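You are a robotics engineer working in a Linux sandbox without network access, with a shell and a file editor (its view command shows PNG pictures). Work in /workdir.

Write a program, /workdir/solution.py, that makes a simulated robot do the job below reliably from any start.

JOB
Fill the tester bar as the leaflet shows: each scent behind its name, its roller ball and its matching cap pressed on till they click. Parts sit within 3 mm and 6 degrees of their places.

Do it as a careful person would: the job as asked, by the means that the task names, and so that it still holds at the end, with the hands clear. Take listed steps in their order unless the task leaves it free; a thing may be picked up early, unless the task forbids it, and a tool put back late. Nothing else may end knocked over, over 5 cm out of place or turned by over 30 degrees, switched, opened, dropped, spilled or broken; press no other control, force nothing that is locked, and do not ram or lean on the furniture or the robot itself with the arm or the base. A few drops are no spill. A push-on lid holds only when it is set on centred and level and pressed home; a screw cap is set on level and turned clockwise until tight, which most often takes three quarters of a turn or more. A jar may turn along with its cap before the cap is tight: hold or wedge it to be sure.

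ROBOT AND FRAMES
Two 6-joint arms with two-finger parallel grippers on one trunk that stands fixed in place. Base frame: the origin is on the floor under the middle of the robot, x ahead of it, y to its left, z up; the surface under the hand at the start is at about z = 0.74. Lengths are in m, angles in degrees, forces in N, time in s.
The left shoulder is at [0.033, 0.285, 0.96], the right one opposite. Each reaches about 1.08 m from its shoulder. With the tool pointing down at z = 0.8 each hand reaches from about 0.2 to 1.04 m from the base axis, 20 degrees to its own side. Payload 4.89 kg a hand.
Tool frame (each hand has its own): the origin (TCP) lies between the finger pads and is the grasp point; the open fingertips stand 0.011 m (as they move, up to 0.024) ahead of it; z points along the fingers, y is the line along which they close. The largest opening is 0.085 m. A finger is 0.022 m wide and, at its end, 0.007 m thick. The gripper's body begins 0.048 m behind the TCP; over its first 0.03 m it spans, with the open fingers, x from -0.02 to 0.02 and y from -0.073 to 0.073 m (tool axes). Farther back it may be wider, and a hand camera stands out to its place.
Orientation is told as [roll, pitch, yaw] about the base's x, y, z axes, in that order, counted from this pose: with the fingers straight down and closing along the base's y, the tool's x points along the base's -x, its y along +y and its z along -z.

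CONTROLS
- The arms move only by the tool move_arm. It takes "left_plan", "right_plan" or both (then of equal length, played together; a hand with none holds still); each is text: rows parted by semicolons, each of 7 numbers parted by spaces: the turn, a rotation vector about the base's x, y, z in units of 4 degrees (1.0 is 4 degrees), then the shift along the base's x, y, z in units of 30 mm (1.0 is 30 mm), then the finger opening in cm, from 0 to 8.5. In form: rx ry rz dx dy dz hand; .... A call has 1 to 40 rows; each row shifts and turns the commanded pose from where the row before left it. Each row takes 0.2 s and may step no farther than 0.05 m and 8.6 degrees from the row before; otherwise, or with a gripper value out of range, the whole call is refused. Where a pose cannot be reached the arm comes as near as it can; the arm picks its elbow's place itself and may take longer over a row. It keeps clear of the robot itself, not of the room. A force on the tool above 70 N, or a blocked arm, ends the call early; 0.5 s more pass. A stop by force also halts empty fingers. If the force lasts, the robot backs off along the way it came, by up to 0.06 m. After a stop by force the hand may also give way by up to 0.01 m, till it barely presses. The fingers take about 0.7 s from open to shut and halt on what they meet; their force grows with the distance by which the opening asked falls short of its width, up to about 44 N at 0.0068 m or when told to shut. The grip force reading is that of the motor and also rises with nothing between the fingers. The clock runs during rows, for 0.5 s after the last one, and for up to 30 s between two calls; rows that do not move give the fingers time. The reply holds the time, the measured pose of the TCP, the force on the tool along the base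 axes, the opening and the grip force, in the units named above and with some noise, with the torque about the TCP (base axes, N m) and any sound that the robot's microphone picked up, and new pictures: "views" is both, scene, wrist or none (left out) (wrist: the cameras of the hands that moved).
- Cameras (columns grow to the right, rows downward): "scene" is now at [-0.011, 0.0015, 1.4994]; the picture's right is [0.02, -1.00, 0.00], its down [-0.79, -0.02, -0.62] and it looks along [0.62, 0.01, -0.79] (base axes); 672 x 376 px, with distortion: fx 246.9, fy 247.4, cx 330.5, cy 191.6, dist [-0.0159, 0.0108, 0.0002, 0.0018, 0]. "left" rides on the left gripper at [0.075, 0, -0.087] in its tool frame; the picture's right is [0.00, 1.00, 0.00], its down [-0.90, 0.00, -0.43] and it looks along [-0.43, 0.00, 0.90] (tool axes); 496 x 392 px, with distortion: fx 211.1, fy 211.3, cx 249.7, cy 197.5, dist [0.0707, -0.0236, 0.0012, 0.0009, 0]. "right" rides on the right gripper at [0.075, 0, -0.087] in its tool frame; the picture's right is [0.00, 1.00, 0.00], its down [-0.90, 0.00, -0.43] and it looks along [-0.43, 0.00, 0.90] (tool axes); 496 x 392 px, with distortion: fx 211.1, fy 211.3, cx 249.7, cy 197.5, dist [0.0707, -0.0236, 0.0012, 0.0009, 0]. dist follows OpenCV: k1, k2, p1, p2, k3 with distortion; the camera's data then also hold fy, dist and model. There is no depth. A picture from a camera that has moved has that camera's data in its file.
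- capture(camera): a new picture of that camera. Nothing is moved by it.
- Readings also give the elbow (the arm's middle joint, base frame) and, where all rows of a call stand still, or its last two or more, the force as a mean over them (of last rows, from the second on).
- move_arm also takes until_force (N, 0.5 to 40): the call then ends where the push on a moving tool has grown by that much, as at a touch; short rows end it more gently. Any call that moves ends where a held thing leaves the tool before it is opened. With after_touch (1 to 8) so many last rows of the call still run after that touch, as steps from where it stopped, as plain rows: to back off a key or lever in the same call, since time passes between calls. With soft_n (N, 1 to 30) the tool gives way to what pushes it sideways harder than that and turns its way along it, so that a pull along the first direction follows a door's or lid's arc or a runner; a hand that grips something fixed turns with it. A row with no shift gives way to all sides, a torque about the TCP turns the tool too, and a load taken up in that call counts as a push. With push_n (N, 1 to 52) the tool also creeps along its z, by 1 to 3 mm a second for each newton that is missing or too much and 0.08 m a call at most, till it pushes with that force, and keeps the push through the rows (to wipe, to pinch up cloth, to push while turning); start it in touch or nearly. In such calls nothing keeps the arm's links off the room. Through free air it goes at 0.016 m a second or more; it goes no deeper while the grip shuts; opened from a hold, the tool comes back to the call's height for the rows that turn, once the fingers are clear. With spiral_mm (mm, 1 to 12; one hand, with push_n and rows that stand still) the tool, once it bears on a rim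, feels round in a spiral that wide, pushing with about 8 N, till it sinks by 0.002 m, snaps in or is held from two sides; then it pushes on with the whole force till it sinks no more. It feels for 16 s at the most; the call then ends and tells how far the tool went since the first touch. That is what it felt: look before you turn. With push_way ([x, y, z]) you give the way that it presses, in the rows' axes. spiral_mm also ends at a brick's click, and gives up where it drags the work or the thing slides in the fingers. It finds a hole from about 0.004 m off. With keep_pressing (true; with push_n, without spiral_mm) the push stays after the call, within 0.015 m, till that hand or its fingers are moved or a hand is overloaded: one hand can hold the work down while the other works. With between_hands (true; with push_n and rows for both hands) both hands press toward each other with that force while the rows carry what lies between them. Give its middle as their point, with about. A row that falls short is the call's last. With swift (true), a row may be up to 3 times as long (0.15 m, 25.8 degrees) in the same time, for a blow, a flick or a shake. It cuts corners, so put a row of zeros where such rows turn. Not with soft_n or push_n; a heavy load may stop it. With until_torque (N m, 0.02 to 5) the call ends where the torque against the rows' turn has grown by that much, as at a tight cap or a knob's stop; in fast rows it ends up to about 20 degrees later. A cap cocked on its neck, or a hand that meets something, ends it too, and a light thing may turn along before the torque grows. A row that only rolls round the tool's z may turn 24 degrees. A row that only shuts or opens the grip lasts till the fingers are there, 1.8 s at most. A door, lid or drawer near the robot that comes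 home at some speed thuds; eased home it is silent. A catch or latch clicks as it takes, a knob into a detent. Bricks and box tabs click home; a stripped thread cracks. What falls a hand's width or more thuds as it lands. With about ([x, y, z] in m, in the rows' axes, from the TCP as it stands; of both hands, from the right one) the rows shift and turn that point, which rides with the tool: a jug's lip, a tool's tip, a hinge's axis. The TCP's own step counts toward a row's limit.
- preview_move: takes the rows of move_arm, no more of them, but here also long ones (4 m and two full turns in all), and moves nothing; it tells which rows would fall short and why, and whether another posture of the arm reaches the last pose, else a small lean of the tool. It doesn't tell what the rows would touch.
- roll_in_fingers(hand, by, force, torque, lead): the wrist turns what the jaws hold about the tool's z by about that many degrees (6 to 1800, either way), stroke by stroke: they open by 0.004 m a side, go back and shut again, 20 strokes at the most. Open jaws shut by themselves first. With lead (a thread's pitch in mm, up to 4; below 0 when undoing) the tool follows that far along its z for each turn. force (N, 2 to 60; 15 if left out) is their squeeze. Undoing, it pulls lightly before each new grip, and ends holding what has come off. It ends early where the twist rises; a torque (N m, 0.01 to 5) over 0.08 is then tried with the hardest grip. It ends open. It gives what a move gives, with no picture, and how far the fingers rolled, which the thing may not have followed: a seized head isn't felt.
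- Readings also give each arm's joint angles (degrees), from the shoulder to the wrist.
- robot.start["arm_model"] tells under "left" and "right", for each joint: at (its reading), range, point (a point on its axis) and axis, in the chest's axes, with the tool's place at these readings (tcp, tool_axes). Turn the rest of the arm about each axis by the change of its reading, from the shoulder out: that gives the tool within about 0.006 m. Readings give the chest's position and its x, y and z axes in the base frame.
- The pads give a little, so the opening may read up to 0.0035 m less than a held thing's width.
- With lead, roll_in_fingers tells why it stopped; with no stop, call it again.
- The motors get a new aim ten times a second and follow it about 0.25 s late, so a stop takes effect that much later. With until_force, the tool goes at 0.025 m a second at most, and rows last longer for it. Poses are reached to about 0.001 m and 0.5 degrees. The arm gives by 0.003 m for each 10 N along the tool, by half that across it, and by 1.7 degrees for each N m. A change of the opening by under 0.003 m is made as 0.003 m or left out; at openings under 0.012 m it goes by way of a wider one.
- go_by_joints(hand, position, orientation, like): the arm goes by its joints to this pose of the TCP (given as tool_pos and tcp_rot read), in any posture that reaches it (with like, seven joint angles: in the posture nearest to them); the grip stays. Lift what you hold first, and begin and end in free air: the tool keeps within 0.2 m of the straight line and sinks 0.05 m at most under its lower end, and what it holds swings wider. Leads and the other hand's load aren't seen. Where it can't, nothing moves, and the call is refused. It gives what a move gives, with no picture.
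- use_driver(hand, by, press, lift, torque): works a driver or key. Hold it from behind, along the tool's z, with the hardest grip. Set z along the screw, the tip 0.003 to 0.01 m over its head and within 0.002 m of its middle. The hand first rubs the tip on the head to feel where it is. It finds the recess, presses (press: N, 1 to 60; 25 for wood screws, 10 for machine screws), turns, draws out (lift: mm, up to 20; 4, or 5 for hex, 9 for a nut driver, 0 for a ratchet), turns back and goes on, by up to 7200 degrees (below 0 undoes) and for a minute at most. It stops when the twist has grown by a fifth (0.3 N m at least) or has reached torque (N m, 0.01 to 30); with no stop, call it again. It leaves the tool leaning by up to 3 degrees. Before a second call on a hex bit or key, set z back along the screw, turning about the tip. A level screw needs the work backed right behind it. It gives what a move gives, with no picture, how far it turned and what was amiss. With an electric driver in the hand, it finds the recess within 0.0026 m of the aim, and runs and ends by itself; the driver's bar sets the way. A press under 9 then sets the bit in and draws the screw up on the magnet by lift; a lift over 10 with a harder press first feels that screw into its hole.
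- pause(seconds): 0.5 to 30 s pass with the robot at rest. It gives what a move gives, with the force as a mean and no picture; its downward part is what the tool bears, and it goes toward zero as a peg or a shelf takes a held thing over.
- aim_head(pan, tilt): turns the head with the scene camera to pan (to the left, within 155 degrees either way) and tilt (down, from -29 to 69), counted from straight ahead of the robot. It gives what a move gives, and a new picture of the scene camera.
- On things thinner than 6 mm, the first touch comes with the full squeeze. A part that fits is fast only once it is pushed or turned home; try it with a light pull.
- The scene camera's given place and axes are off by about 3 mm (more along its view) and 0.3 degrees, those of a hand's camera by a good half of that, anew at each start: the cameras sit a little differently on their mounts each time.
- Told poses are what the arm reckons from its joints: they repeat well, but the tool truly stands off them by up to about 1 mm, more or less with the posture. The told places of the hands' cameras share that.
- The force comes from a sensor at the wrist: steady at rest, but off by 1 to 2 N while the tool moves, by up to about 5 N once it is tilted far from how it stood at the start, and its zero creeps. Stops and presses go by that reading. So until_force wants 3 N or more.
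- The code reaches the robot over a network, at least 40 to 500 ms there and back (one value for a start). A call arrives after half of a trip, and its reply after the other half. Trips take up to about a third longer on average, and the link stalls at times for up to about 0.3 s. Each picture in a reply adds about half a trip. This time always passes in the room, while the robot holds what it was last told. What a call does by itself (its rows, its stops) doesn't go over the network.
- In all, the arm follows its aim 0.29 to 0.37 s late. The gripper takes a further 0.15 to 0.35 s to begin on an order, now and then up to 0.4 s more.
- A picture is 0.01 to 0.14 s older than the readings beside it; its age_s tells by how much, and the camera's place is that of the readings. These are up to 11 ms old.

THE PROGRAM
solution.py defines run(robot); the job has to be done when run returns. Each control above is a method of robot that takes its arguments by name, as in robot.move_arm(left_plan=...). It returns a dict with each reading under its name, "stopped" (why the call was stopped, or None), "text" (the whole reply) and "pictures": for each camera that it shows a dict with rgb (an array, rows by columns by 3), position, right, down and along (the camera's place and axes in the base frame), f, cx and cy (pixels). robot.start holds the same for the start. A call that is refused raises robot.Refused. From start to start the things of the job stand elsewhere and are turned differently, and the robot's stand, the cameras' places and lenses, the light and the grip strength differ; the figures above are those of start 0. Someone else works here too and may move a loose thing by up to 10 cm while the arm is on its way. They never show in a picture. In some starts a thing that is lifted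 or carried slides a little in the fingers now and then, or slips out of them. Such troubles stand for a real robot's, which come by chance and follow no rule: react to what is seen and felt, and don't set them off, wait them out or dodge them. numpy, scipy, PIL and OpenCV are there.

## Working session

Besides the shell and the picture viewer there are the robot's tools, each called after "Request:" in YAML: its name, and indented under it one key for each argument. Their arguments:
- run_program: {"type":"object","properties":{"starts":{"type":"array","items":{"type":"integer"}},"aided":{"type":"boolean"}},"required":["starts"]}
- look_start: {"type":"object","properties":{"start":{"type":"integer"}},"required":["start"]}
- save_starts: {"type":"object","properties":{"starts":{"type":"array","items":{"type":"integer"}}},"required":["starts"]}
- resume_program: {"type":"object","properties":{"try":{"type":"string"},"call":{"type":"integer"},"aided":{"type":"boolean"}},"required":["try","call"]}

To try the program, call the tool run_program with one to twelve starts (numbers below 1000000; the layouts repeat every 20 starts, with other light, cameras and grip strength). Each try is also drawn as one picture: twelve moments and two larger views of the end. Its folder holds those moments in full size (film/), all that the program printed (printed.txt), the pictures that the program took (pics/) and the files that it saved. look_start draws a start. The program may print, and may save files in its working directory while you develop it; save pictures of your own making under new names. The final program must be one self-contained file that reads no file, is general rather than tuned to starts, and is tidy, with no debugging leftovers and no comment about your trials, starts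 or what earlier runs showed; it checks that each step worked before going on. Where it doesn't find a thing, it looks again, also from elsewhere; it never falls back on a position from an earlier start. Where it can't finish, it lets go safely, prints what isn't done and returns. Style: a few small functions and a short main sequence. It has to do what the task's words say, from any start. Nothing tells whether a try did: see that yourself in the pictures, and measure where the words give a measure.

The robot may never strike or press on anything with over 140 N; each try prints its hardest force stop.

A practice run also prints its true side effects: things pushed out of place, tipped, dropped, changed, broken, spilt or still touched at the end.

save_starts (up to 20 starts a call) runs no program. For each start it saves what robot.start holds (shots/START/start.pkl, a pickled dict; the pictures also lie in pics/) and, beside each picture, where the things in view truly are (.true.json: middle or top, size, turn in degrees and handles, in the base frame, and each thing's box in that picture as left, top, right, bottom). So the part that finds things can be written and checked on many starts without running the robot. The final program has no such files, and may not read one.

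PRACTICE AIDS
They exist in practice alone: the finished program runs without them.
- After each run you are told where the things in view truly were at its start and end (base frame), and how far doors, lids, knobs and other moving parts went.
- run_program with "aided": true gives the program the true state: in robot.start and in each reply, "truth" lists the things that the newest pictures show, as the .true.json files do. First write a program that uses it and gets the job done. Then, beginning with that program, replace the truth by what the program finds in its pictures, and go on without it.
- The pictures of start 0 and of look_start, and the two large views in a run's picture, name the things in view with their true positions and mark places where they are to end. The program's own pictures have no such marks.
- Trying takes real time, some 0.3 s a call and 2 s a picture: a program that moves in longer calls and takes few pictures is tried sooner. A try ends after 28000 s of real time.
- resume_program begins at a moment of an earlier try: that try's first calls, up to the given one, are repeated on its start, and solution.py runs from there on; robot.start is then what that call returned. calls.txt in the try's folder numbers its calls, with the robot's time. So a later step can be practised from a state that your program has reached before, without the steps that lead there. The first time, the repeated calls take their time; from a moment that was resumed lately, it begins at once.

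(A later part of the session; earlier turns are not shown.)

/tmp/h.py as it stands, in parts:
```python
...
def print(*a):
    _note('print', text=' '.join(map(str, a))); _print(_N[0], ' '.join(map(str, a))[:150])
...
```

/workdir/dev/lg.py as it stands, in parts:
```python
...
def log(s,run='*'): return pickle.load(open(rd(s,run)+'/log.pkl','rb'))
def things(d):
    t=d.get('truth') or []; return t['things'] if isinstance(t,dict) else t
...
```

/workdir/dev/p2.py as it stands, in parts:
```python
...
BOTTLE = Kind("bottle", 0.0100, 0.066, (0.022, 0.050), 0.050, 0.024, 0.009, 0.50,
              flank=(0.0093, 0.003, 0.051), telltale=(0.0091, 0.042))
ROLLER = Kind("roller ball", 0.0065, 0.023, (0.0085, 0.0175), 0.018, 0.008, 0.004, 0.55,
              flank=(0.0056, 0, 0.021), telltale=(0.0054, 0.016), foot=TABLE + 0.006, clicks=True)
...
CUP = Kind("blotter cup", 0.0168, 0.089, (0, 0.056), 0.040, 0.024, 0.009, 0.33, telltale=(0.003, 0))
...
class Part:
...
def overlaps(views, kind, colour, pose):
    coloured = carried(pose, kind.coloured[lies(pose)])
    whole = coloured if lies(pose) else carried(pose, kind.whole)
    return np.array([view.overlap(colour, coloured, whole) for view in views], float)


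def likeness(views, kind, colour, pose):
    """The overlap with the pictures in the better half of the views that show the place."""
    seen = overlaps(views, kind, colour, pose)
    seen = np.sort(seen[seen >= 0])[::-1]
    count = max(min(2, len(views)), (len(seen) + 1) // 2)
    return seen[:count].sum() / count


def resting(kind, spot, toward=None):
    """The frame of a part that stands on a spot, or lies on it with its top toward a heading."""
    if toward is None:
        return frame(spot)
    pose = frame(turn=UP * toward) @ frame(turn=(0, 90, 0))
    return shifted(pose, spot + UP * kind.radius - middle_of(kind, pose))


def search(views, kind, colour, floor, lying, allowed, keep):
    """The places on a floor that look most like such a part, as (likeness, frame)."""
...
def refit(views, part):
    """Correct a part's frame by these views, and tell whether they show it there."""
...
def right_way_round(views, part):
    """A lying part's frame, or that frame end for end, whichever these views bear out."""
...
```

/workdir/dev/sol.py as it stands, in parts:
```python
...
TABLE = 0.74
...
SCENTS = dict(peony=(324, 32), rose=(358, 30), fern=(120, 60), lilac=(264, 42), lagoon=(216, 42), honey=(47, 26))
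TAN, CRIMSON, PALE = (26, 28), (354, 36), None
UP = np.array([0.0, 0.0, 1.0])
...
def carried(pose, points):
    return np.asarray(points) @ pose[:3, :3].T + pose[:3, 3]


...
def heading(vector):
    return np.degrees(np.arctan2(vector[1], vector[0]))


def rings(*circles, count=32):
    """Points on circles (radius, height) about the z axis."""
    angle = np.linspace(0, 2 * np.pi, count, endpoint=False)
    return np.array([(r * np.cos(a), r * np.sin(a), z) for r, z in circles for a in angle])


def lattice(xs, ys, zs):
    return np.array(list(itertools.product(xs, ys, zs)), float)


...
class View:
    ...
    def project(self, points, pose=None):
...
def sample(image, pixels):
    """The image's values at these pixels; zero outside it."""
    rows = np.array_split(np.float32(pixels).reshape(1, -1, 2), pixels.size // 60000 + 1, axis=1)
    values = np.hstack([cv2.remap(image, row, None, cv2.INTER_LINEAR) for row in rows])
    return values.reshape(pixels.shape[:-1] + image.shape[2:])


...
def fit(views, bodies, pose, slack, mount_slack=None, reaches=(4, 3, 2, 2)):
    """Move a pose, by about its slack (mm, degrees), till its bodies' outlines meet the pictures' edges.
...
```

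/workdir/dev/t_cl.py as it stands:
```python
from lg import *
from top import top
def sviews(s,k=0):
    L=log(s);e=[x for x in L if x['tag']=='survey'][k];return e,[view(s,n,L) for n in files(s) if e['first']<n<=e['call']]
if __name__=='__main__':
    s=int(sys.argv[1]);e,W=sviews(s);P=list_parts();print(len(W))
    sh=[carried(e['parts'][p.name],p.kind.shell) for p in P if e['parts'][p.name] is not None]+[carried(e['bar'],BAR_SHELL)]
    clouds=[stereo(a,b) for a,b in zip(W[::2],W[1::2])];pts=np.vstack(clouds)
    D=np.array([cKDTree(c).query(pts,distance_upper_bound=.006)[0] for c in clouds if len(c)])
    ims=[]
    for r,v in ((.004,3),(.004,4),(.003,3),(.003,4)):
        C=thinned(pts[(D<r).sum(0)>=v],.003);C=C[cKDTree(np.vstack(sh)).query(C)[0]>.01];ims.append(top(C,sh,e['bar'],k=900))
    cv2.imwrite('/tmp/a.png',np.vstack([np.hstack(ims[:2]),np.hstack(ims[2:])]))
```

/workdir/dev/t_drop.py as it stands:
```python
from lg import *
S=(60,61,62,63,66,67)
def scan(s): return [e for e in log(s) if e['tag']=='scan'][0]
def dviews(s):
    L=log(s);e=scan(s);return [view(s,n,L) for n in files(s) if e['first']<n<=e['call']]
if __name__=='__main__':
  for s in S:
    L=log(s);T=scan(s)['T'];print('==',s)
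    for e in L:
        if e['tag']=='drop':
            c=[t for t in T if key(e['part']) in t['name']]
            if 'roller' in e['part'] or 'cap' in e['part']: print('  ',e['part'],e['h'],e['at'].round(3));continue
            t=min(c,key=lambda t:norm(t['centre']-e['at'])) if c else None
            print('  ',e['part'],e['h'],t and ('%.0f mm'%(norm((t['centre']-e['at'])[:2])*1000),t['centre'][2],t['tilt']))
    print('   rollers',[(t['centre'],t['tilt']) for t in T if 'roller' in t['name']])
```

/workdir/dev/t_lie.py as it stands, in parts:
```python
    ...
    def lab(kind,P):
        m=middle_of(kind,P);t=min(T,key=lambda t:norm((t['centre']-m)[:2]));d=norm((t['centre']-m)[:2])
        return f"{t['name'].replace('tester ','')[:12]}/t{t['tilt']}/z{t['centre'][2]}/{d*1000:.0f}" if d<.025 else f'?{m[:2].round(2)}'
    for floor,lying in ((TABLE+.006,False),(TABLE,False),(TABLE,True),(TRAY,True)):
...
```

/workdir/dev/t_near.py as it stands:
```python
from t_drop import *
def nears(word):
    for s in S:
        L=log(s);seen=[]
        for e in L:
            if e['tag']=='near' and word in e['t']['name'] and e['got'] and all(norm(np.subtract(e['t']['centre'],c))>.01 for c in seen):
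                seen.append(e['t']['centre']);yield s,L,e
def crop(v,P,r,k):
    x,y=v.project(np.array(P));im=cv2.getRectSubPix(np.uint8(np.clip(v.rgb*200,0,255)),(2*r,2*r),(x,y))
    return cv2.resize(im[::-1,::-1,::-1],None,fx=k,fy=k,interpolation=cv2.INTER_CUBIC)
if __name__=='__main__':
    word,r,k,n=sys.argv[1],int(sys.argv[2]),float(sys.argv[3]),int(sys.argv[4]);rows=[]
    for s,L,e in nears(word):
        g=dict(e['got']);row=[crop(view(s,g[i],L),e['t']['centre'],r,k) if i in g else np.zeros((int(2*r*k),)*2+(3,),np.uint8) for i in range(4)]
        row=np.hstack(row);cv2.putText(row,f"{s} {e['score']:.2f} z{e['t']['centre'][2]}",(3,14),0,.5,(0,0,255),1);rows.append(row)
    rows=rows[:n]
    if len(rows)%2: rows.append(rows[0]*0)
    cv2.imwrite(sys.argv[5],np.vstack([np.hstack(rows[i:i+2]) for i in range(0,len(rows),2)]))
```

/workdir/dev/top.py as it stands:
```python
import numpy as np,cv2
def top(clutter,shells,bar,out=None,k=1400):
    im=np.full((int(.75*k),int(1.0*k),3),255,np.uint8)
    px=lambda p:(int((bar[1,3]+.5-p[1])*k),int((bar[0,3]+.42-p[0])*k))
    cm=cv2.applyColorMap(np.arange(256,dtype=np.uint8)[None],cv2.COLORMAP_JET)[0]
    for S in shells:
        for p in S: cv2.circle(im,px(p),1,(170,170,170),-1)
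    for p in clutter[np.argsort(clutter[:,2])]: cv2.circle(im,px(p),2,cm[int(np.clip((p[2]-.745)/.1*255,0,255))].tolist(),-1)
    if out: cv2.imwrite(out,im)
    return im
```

View /tmp/a.png

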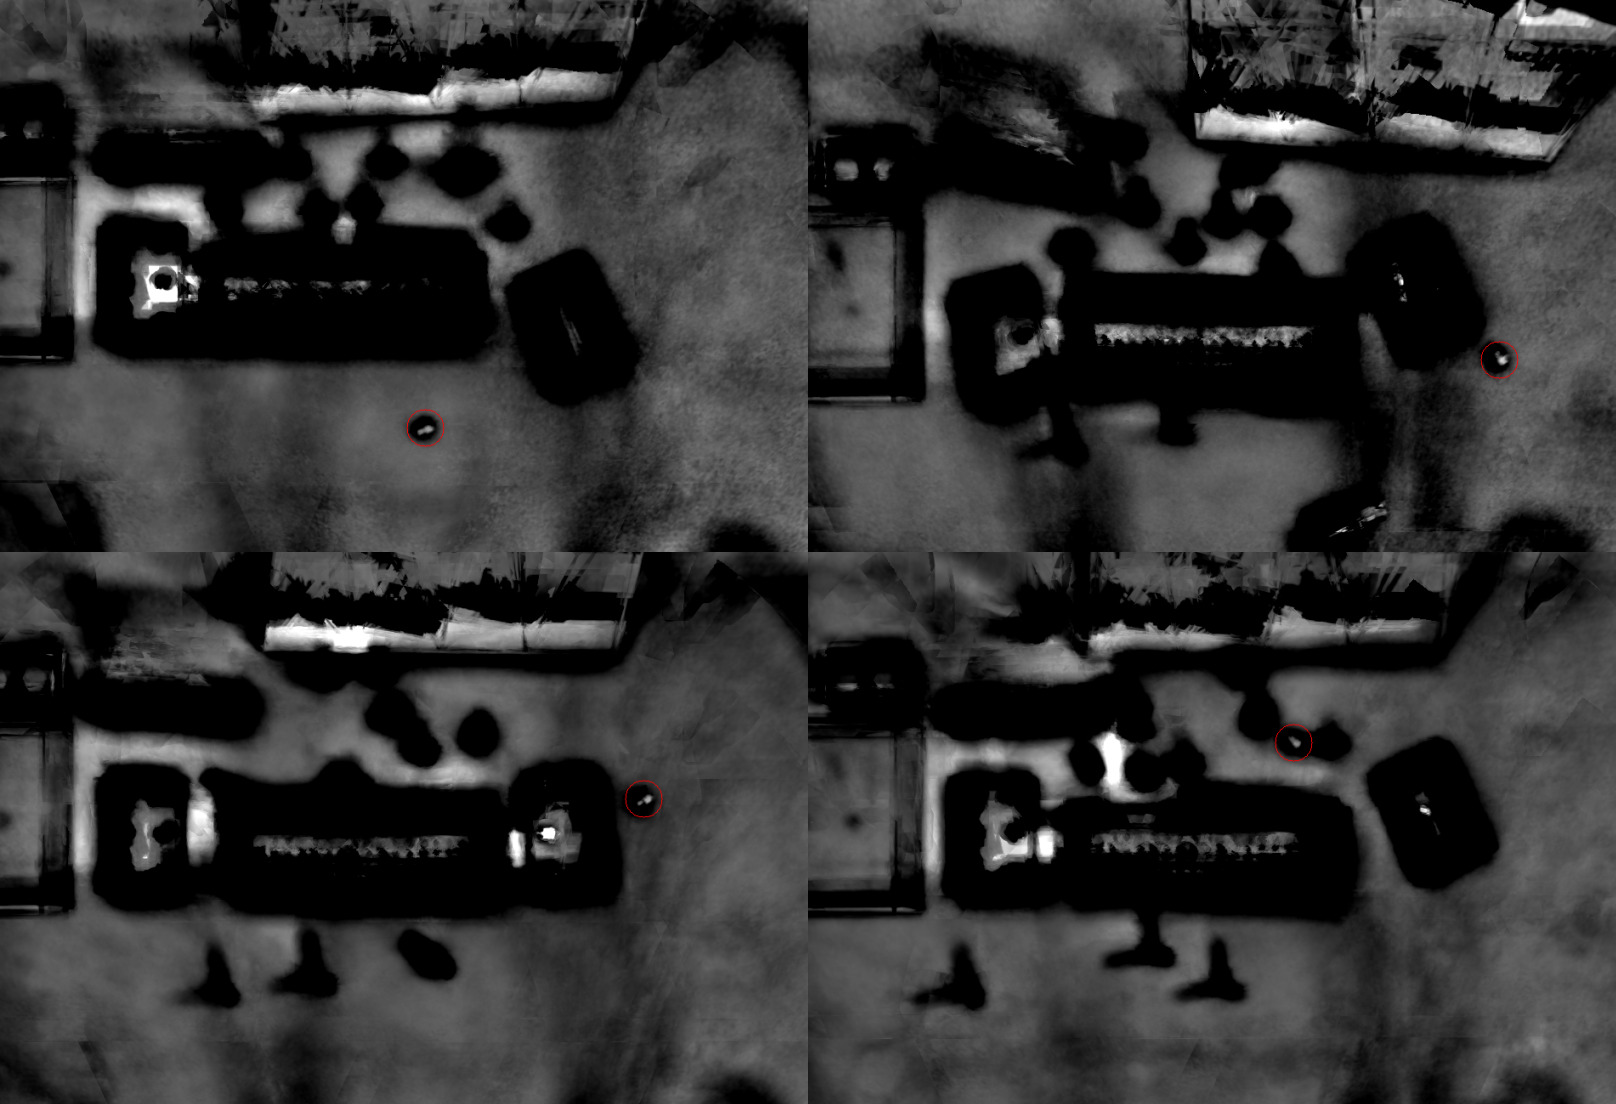

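```bash
cd /workdir/dev; cat > t_white2.py <<'E'
from t_drop import *
from t_cl import sviews
import time,warnings
warnings.simplefilter('ignore')
def pale_spots(views, z):
    xs, ys = np.arange(0.26, 1.0, 0.0015), np.arange(-0.6, 0.55, 0.0015)
    grid = lattice(xs, ys, [z]).reshape(len(xs), len(ys), 3)
    layers = []
    for view in views:
        pixels = view.project(grid)
        shown = (sample(view.clear, pixels) > 0) & (norm(grid - view.pose[:3, 3], axis=-1) < 0.48)
        layers.append(np.ma.array(sample(view.rgb.min(2), pixels), mask=~shown))
    plan = np.float32(np.ma.median(np.ma.array(layers), axis=0).filled(0))
    plan = cv2.morphologyEx(plan, cv2.MORPH_CLOSE, np.ones((5, 5)))
    strokes = [cv2.line(np.zeros((21, 21), np.uint8), (10 - dx, 10 - dy), (10 + dx, 10 + dy), 1)
               for dx, dy in np.int32(np.round(rings((10, 0), count=24)[:12, :2]))]
    light = cv2.GaussianBlur(plan - np.max([cv2.morphologyEx(plan, cv2.MORPH_OPEN, s) for s in strokes], axis=0), (0, 0), 2)
    peaks = (light == cv2.dilate(light, np.ones((11, 11)))) & (light > 0.025)
    return sorted(zip(light[peaks], map(tuple,grid[peaks])), reverse=True)
def truth_of(L,a,b):
    T=[]
    for e in L:
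        if e.get('name')=='capture' and a<e['call']<=b:
            for t in things(e['d']):
                if all(t['name']!=u['name'] or norm(np.subtract(t['centre'],u['centre']))>.008 for u in T): T.append(t)
    return T
if __name__=='__main__':
  for s in map(int,sys.argv[1:]):
    L=log(s)
    if s<60: e,W=sviews(s,1 if s==48 else 0)
    else: e,W=scan(s),dviews(s)
    T=truth_of(L,e['first'],e['call']);bar=[e for e in L if e['tag']=='survey'][0]['bar'];print('==',s)
    def loose(spot):
        x,y,_=carried(inv(bar),spot);return (abs(x)>.048 or abs(y)>.162) and abs(x)<.42 and abs(y)<.55
    def lab(m):
        t=min(T,key=lambda t:norm((t['centre']-m)[:2]));d=norm((t['centre']-m)[:2])
        return f"{t['name'].replace('tester ','')[:6]}/t{t['tilt']}/z{t['centre'][2]}/{d*1000:.0f}" if d<.012 else f'?{m[:2].round(2)}'
    for z in (TABLE+.008,TABLE+.0225):
        t=time.time();P=[(v,np.array(p)) for v,p in pale_spots(W,z) if loose(p)][:9];o=[]
        for v,p in P:
            fl=TABLE if z<.75 else TABLE+.0145;sc=[]
            for floor,lying in ((TABLE if z<.75 else ROLLER.foot,False),(fl,True)):
                G=[resting(ROLLER,np.r_[p[:2],floor],t_) for t_ in ((0,45,90,135) if lying else (None,))];G=max(G,key=lambda g:likeness(W,ROLLER,PALE,g))
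                good=list(itertools.compress(W,overlaps(W,ROLLER,PALE,G)>.25))
                if good: G,sh,_=fit(good,[(PALE,ROLLER.coloured[lying])],G,(5,5,.5,0,0,20*lying))
                sc.append(likeness(W,ROLLER,PALE,G))
            o.append(f'{v:.3f} {lab(p)} S{sc[0]:.2f} L{sc[1]:.2f}')
        print(' ',z,'%.0fs'%(time.time()-t),' | '.join(o))
E
(python3 t_white2.py 48 60 61 62 > /tmp/l1.txt &  python3 t_white2.py 63 66 67 50 > /tmp/l2.txt; wait); cat /tmp/l1.txt /tmp/l2.txt
```

```text
== 48
  0.748 3s 0.081 ?[ 0.44 -0.1 ] S0.55 L0.44 | 0.066 ?[ 1.   -0.39] S0.34 L0.34 | 0.050 ?[0.78 0.49] S0.39 L0.44 | 0.045 ?[ 0.53 -0.32] S0.74 L0.52 | 0.039 ?[0.8  0.51] S0.48 L0.53 | 0.039 roller/t0/z0.757/7 S0.73 L0.42 | 0.037 roller/t0/z0.757/7 S0.68 L0.38 | 0.036 ?[0.81 0.39] S0.50 L0.49 | 0.032 roller/t0/z0.757/7 S0.70 L0.46
  0.7625 3s 0.142 roller/t0/z0.757/1 S0.82 L0.51 | 0.116 ?[ 0.53 -0.32] S0.78 L0.46 | 0.089 roller/t0/z0.757/4 S0.75 L0.46 | 0.086 roller/t0/z0.757/3 S0.75 L0.48 | 0.060 ?[ 1.   -0.02] S0.35 L0.46 | 0.054 ?[0.77 0.51] S0.44 L0.54 | 0.051 ?[0.79 0.43] S0.41 L0.46 | 0.043 ?[0.76 0.43] S0.50 L0.55 | 0.041 ?[0.78 0.33] S0.38 L0.49
== 60
  0.748 3s 0.172 roller/t109/z0.76/7 S0.57 L0.45 | 0.171 roller/t90/z0.761/4 S0.59 L0.55 | 0.059 roller/t2/z0.757/4 S0.69 L0.46 | 0.053 roller/t90/z0.761/5 S0.70 L0.52 | 0.052 ?[0.81 0.17] S0.43 L0.54 | 0.048 ?[0.95 0.05] S0.36 L0.42 | 0.041 ?[ 0.56 -0.34] S0.67 L0.49 | 0.040 ?[0.76 0.4 ] S0.47 L0.52 | 0.039 roller/t0/z0.757/5 S0.66 L0.50
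  0.7625 3s 0.374 roller/t90/z0.761/2 S0.64 L0.70 | 0.311 roller/t109/z0.76/2 S0.66 L0.74 | 0.142 roller/t2/z0.757/3 S0.81 L0.50 | 0.120 roller/t0/z0.757/2 S0.74 L0.53 | 0.092 ?[ 0.56 -0.33] S0.75 L0.45 | 0.082 roller/t90/z0.761/4 S0.71 L0.71 | 0.052 ?[0.73 0.49] S0.40 L0.49 | 0.037 ?[0.8  0.18] S0.38 L0.47 | 0.034 ?[0.67 0.5 ] S0.49 L0.53
== 61
  0.748 3s 0.162 ?[ 0.35 -0.26] S0.56 L0.61 | 0.131 ?[ 0.32 -0.22] S0.57 L0.64 | 0.131 roller/t90/z0.761/7 S0.69 L0.52 | 0.123 ?[0.96 0.42] S0.16 L0.39 | 0.101 roller/t90/z0.747/3 S0.57 L0.58 | 0.096 roller/t90/z0.761/4 S0.57 L0.57 | 0.090 ?[ 0.72 -0.11] S0.49 L0.55 | 0.054 roller/t0/z0.757/6 S0.64 L0.49 | 0.045 ?[0.76 0.35] S0.50 L0.54
  0.7625 3s 0.357 roller/t90/z0.761/1 S0.79 L0.76 | 0.279 roller/t90/z0.761/3 S0.63 L0.73 | 0.143 roller/t0/z0.757/2 S0.69 L0.49 | 0.126 ?[ 0.35 -0.26] S0.62 L0.63 | 0.117 ?[0.95 0.41] S0.18 L0.24 | 0.113 ?[ 0.57 -0.36] S0.75 L0.49 | 0.099 roller/t0/z0.757/3 S0.67 L0.59 | 0.065 ?[ 0.71 -0.11] S0.46 L0.56 | 0.056 blotte/t90/z0.757/5 S0.59 L0.66
== 62
  0.748 3s 0.126 roller/t90/z0.761/8 S0.68 L0.56 | 0.083 ?[0.81 0.25] S0.48 L0.56 | 0.071 ?[0.8  0.26] S0.47 L0.55 | 0.067 ?[0.8  0.21] S0.47 L0.53 | 0.063 ?[ 0.73 -0.02] S0.47 L0.57 | 0.047 ?[0.83 0.34] S0.51 L0.52 | 0.042 roller/t0/z0.757/9 S0.63 L0.37 | 0.041 ?[0.8  0.05] S0.40 L0.43 | 0.035 roller/t0/z0.757/6 S0.72 L0.46
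  0.7625 3s 0.385 roller/t90/z0.761/3 S0.75 L0.76 | 0.148 roller/t0/z0.757/3 S0.80 L0.50 | 0.128 ?[ 0.52 -0.45] S0.76 L0.53 | 0.120 roller/t0/z0.757/3 S0.78 L0.48 | 0.109 roller/t2/z0.757/2 S0.70 L0.47 | 0.107 roller/t0/z0.757/3 S0.72 L0.45 | 0.076 ?[0.8  0.35] S0.45 L0.55 | 0.061 ?[0.99 0.  ] S0.35 L0.40 | 0.056 ?[0.77 0.33] S0.43 L0.47
== 63
  0.748 3s 0.260 roller/t88/z0.759/4 S0.72 L0.57 | 0.107 roller/t90/z0.747/4 S0.55 L0.50 | 0.071 ?[ 0.89 -0.07] S0.36 L0.42 | 0.059 ?[0.81 0.4 ] S0.48 L0.55 | 0.055 roller/t90/z0.761/4 S0.65 L0.52 | 0.054 ?[ 0.58 -0.3 ] S0.77 L0.41 | 0.052 roller/t0/z0.757/4 S0.81 L0.44 | 0.048 ?[0.81 0.51] S0.48 L0.55 | 0.047 ?[0.81 0.27] S0.41 L0.49
  0.7625 3s 0.447 roller/t88/z0.759/1 S0.78 L0.79 | 0.200 roller/t0/z0.757/3 S0.90 L0.55 | 0.191 roller/t90/z0.761/1 S0.68 L0.75 | 0.169 roller/t0/z0.757/1 S0.84 L0.56 | 0.162 ?[ 0.58 -0.3 ] S0.85 L0.51 | 0.073 ?[0.82 0.48] S0.56 L0.61 | 0.066 roller/t90/z0.747/6 S0.56 L0.41 | 0.047 ?[0.83 0.43] S0.42 L0.54 | 0.043 ?[0.8  0.36] S0.48 L0.49
== 66
  0.748 3s 0.141 ?[ 1.  -0.3] S0.34 L0.41 | 0.124 roller/t90/z0.761/10 S0.72 L0.56 | 0.099 ?[ 1.   -0.37] S0.39 L0.46 | 0.065 ?[ 0.99 -0.32] S0.40 L0.42 | 0.063 ?[ 0.41 -0.09] S0.48 L0.57 | 0.062 ?[0.76 0.45] S0.45 L0.52 | 0.062 blotte/t90/z0.757/7 S0.45 L0.57 | 0.057 ?[ 1.   -0.14] S0.40 L0.40 | 0.053 ?[ 1.   -0.39] S0.39 L0.51
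  0.7625 3s 0.216 roller/t90/z0.761/2 S0.79 L0.83 | 0.183 ?[ 0.98 -0.34] S0.40 L0.49 | 0.181 ?[ 0.97 -0.36] S0.41 L0.50 | 0.149 ?[ 0.55 -0.28] S0.86 L0.50 | 0.125 roller/t2/z0.757/1 S0.78 L0.51 | 0.113 ?[ 0.99 -0.32] S0.42 L0.49 | 0.103 ?[ 0.54 -0.33] S0.85 L0.56 | 0.093 roller/t0/z0.757/2 S0.74 L0.48 | 0.091 roller/t0/z0.757/1 S0.75 L0.47
== 67
  0.748 3s 0.185 roller/t90/z0.761/7 S0.62 L0.55 | 0.109 roller/t90/z0.747/2 S0.66 L0.62 | 0.046 ?[0.84 0.26] S0.27 L0.35 | 0.039 ?[0.88 0.47] S0.29 L0.39 | 0.037 ?[0.81 0.31] S0.49 L0.56 | 0.036 ?[0.8  0.45] S0.45 L0.50 | 0.036 ?[0.83 0.39] S0.46 L0.52 | 0.034 ?[0.81 0.34] S0.47 L0.53 | 0.034 ?[0.74 0.41] S0.12 L0.13
  0.7625 3s 0.359 roller/t90/z0.761/3 S0.67 L0.72 | 0.075 roller/t0/z0.757/2 S0.64 L0.46 | 0.071 ?[ 0.88 -0.08] S0.28 L0.35 | 0.061 roller/t0/z0.757/2 S0.54 L0.38 | 0.057 ?[ 0.61 -0.38] S0.54 L0.38 | 0.040 ?[0.71 0.04] S0.47 L0.54 | 0.038 ?[0.77 0.43] S0.42 L0.52 | 0.037 ?[0.8  0.43] S0.45 L0.56 | 0.032 ?[0.8  0.31] S0.50 L0.49
== 50
  0.748 3s 0.089 roller/t0/z0.757/5 S0.81 L0.51 | 0.065 ?[0.8 0.4] S0.47 L0.54 | 0.051 roller/t0/z0.757/5 S0.71 L0.45 | 0.045 roller/t0/z0.757/3 S0.72 L0.46 | 0.040 ?[0.81 0.52] S0.47 L0.53 | 0.037 roller/t0/z0.757/9 S0.72 L0.38 | 0.036 ?[ 1.   -0.37] S0.38 L0.42 | 0.036 ?[ 1.   -0.39] S0.40 L0.49 | 0.034 ?[0.98 0.12] S0.26 L0.33
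  0.7625 3s 0.192 roller/t0/z0.757/2 S0.90 L0.56 | 0.162 roller/t0/z0.757/1 S0.84 L0.52 | 0.159 roller/t0/z0.757/2 S0.83 L0.52 | 0.158 roller/t0/z0.757/3 S0.82 L0.53 | 0.149 ?[ 0.63 -0.34] S0.81 L0.51 | 0.140 roller/t0/z0.757/1 S0.85 L0.51 | 0.119 ?[ 1.   -0.34] S0.37 L0.49 | 0.072 ?[ 0.99 -0.36] S0.39 L0.49 | 0.049 ?[0.79 0.43] S0.37 L0.48
```

```bash
cd /workdir/dev; cat > t_near2.py <<'E'
from t_near import *
word,r,k,n=sys.argv[1],int(sys.argv[2]),float(sys.argv[3]),int(sys.argv[4]);rows=[]
kind={'roller':ROLLER,'bottle':BOTTLE,'cup':CUP}[word]
for s,L,e in nears(word):
    t=e['t'];c=np.array(t['centre']);colour=SCENTS[t['name'].split()[0]] if kind is BOTTLE else PALE if kind is ROLLER else TAN
    g=dict(e['got']);V={i:view(s,g[i],L) for i in g};floor=TABLE+.0145 if kind is ROLLER and c[2]>.755 else TABLE
    W=dviews(s);F=search(W,kind,colour,floor,True,lambda p:norm((p-c)[:2])<(.03 if kind is CUP else .012),1)
    if not F: print(s,'none');continue
    row=[];o=f"{s} z{c[2]} sc {F[0][0]:.2f}"
    for idx in ((0,),(0,1),(2,3)):
        vs=[V[i] for i in idx if i in V]
        if not vs: row.append(np.zeros((int(2*r*k),)*2+(3,),np.uint8));continue
        p=Part('',kind,colour,None,pose=F[0][1]);refit(vs,p);lk=likeness(vs[-1:],kind,colour,p.pose);P,sh=right_way_round(vs,p)
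        err=(carried(P,UP*kind.height/2)-c)*1000
        o+=f" | {len(vs)} lk {lk:.2f} h {heading(P[:3,2]):.0f} m {abs(sh[0]-sh[1])/max(sh):.2f} e {err[:2].round(1)}"
        v=vs[-1];im=crop(v,c,r,k);px=lambda X:np.int32((r-(v.project(X)-v.project(c)))*k)
        cv2.polylines(im,[cv2.convexHull(px(carried(P,kind.coloured[True])))],True,(0,255,0),1);cv2.circle(im,tuple(map(int,px(carried(P,UP*kind.height)))),4,(0,0,255),-1);row.append(im)
    print(o);row=np.hstack(row);cv2.putText(row,f"{s}",(3,14),0,.5,(0,0,255),1);rows.append(row)
rows=rows[:n]
while len(rows)%3: rows.append(rows[0]*0)
cv2.imwrite(sys.argv[5],np.vstack([np.hstack(rows[i:i+3]) for i in range(0,len(rows),3)]))
E
(python3 t_near2.py roller 25 3.5 15 /tmp/a.png > /tmp/l1.txt & (python3 t_near2.py bottle 50 1.75 15 /tmp/b.png; python3 t_near2.py cup 70 1.25 6 /tmp/c.png) > /tmp/l2.txt; wait); cat /tmp/l1.txt /tmp/l2.txt
```

```text
60 z0.761 sc 0.70 | 1 lk 0.78 h -11 m 0.71 e [-0.6  0.3] | 2 lk 0.81 h -10 m 0.79 e [-0.9  0.6] | 1 lk 0.64 h -11 m 0.81 e [-2.4  0.8]
60 z0.761 sc 0.71 | 1 lk 0.84 h -10 m 0.66 e [-0.9  0.4] | 2 lk 0.80 h -8 m 0.74 e [-0.7  0.7] | 1 lk 0.73 h -9 m 0.81 e [-1.7  0.5]
60 z0.76 sc 0.74 | 1 lk 0.84 h -136 m 0.76 e [-0.2  0.2] | 2 lk 0.79 h -139 m 0.76 e [-0.   0.8] | 2 lk 0.76 h -132 m 0.46 e [ 0.1 -0.1]
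61 z0.747 sc 0.58 | 1 lk 0.68 h -142 m 0.95 e [0.6 1.4] | 2 lk 0.71 h -133 m 0.55 e [-1.2  0.4] | 1 lk 0.63 h 44 m 0.16 e [-0.8  2.1]
61 z0.761 sc 0.76 | 1 lk 0.80 h 165 m 0.77 e [ 0.  -0.8] | 2 lk 0.82 h 166 m 0.70 e [-0.3 -0.9] | 2 lk 0.82 h 169 m 0.52 e [-0.2 -0.8]
61 z0.761 sc 0.73 | 1 lk 0.82 h -1 m 0.75 e [0.5 0.5] | 2 lk 0.79 h 4 m 0.74 e [0.3 0.4] | 2 lk 0.78 h -3 m 0.43 e [ 0.8 -0. ]
62 z0.761 sc 0.76 | 1 lk 0.81 h 168 m 0.74 e [-0.1 -0.2] | 2 lk 0.80 h 166 m 0.71 e [-0.3 -1. ] | 2 lk 0.77 h 170 m 0.57 e [-0.3 -0.5]
63 z0.747 sc 0.50 | 1 lk 0.74 h -68 m 0.71 e [-1.7  1. ] | 2 lk 0.76 h -66 m 0.84 e [-1.6  0.8] | 1 lk 0.63 h -66 m 0.69 e [0.  1.2]
63 z0.759 sc 0.79 | 1 lk 0.81 h -98 m 0.89 e [-0.4  1.3] | 2 lk 0.71 h -97 m 0.92 e [-0.1  1.8] | 2 lk 0.66 h -103 m 0.79 e [-0.7  3.2]
63 z0.761 sc 0.75 | 1 lk 0.81 h 19 m 0.83 e [-0.9  0.1] | 2 lk 0.83 h 20 m 0.67 e [-0.1  0.2] | 2 lk 0.79 h 21 m 0.26 e [-0.3  0.5]
66 z0.761 sc 0.83 | 1 lk 0.80 h 80 m 0.61 e [-0.2  0. ] | 2 lk 0.78 h 82 m 0.61 e [-0.4  0.2] | 2 lk 0.75 h 73 m 0.67 e [-0.1 -0.7]
67 z0.747 sc 0.62 | 1 lk 0.53 h 47 m 0.15 e [2.2 1.9] | 2 lk 0.63 h 44 m 0.17 e [3.7 3.3] | 2 lk 0.65 h -133 m 0.48 e [-0.1 -1. ]
67 z0.761 sc 0.72 | 1 lk 0.80 h -100 m 0.47 e [ 0.6 -1.2] | 2 lk 0.76 h -103 m 0.41 e [-0.1 -1.3] | 2 lk 0.71 h 80 m 0.09 e [ 0.5 -1.5]
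60 z0.75 sc 0.83 | 1 lk 0.85 h 55 m 0.78 e [2.1 1.9] | 2 lk 0.89 h 59 m 0.73 e [1.8 1.7] | 2 lk 0.78 h 59 m 0.73 e [1.6 2.1]
60 z0.75 sc 0.87 | 1 lk 0.87 h -76 m 0.58 e [ 1.1 -1.3] | 1 lk 0.87 h -76 m 0.58 e [ 1.1 -1.3] | 1 lk 0.83 h -76 m 0.61 e [ 0.8 -1.5]
60 z0.75 sc 0.86 | 1 lk 0.77 h 156 m 0.75 e [-0.4  0.3] | 2 lk 0.87 h 155 m 0.81 e [-2.7  1.3] | 2 lk 0.85 h 156 m 0.81 e [-2.5  1.1]
61 z0.75 sc 0.83 | 1 lk 0.84 h -70 m 0.73 e [-0.2 -1.6] | 2 lk 0.85 h -70 m 0.82 e [-0.1 -1.3] | 2 lk 0.79 h -71 m 0.59 e [ 0.1 -1.3]
61 z0.75 sc 0.85 | 1 lk 0.87 h 72 m 0.58 e [ 0.4 -1.2] | 1 lk 0.87 h 72 m 0.58 e [ 0.4 -1.2] | 2 lk 0.83 h 72 m 0.65 e [ 0.7 -1. ]
61 z0.75 sc 0.86 | 1 lk 0.88 h -75 m 0.61 e [ 0.2 -2.9] | 2 lk 0.89 h -75 m 0.69 e [ 0.3 -2.7] | 2 lk 0.88 h -73 m 0.65 e [ 0.1 -3.5]
62 z0.75 sc 0.83 | 1 lk 0.84 h 38 m 0.75 e [-0.4 -0.5] | 2 lk 0.86 h 37 m 0.90 e [ 0.  -0.6] | 2 lk 0.79 h 38 m 0.87 e [ 0.2 -0.4]
62 z0.75 sc 0.84 | 1 lk 0.86 h -67 m 0.58 e [-0.7 -3.9] | 2 lk 0.88 h -67 m 0.64 e [-0.7 -2.9] | 2 lk 0.86 h -67 m 0.71 e [-0.6 -2.9]
63 z0.75 sc 0.83 | 1 lk 0.85 h -123 m 0.61 e [-0.4 -1.8] | 2 lk 0.87 h -122 m 0.67 e [-0.1 -2.1] | 2 lk 0.82 h -122 m 0.64 e [-0.1 -1.7]
63 z0.75 sc 0.84 | 1 lk 0.81 h -128 m 0.70 e [0.4 0.1] | 2 lk 0.85 h -127 m 0.79 e [-0.6 -1.2] | 2 lk 0.82 h -127 m 0.75 e [-0.5 -1.3]
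63 z0.75 sc 0.82 | 1 lk 0.84 h -18 m 0.49 e [ 1.3 -1.4]
66 z0.75 sc 0.83 | 1 lk 0.82 h -106 m 0.69 e [-0.3  0.2] | 2 lk 0.82 h -108 m 0.67 e [-0.7 -0.6] | 2 lk 0.79 h -106 m 0.87 e [-0.2  0. ]
66 z0.75 sc 0.88 | 1 lk 0.88 h 78 m 0.68 e [0.2 2. ] | 2 lk 0.88 h 79 m 0.64 e [0.3 2.2] | 2 lk 0.87 h 78 m 0.67 e [0.3 2.6]
66 z0.764 sc 0.79 | 1 lk 0.78 h 95 m 0.14 e [-1.   4.4] | 2 lk 0.72 h -84 m 0.51 e [ 0.2 -6. ] | 2 lk 0.61 h 98 m 0.04 e [-2.   9.3]
67 z0.75 sc 0.79 | 1 lk 0.88 h 49 m 0.64 e [ 0.8 -0.4] | 1 lk 0.88 h 49 m 0.64 e [ 0.8 -0.4] | 2 lk 0.82 h 47 m 0.63 e [ 0.3 -0.4]
61 z0.757 sc 0.87 | 1 lk 0.86 h -67 m 0.92 e [ 0.8 -2.6]
66 z0.757 sc 0.81 | 1 lk 0.86 h 93 m 0.72 e [-0.9  0.3] | 2 lk 0.87 h 93 m 0.73 e [-0.6  0.5] | 2 lk 0.72 h -86 m 0.04 e [  1.4 -32.2]
```

View /tmp/a.png

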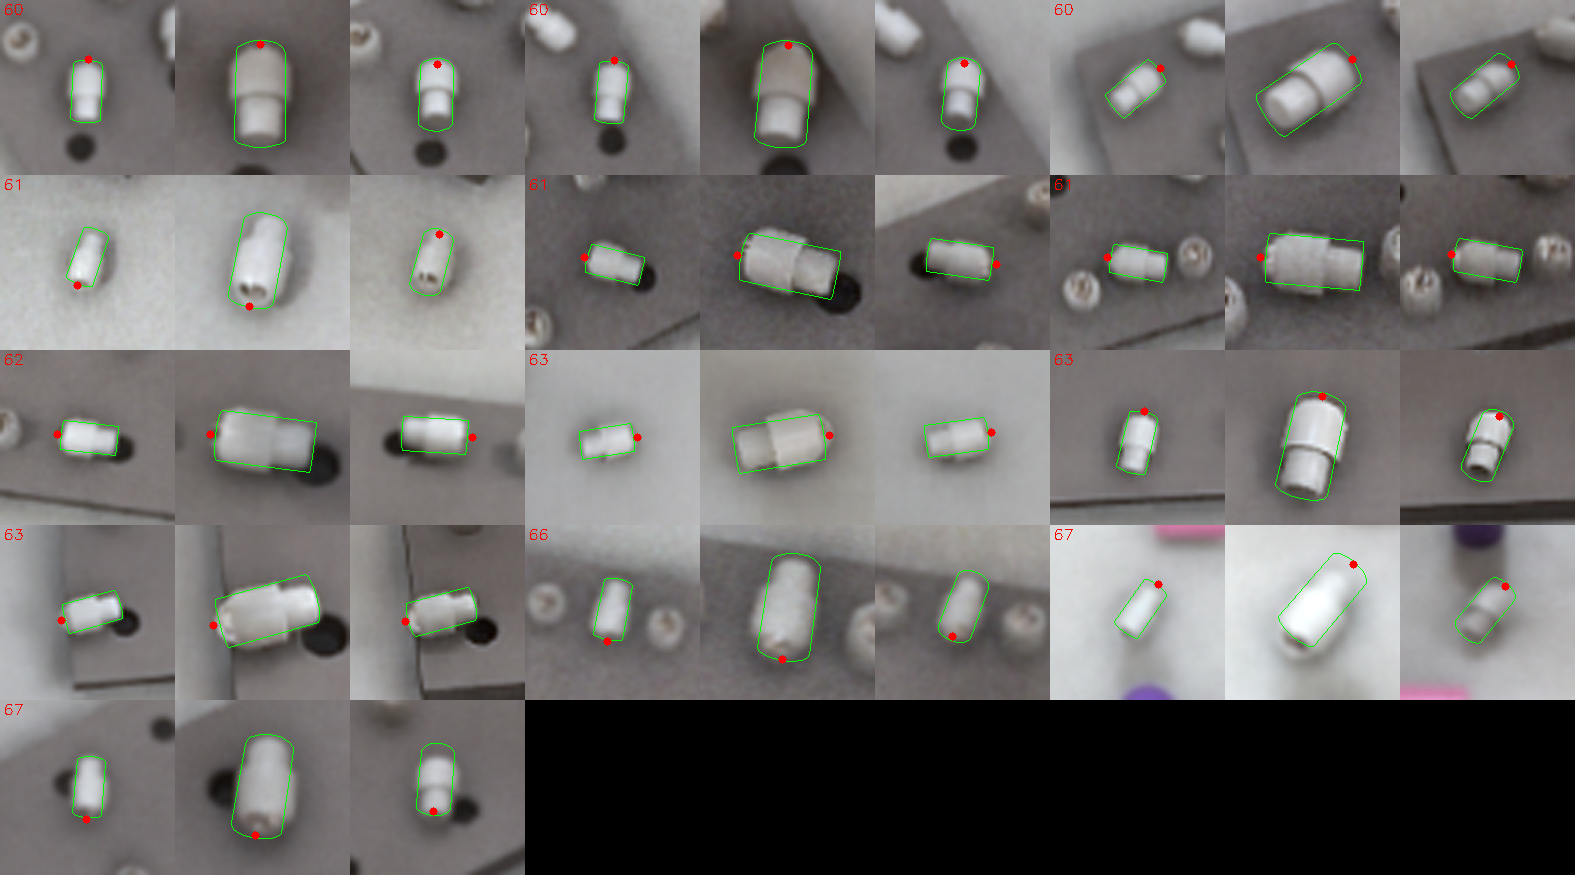

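```bash
cd /workdir/dev; python3 t_near.py cup 70 1.5 4 /tmp/a.png
```

```text
(no output)
```

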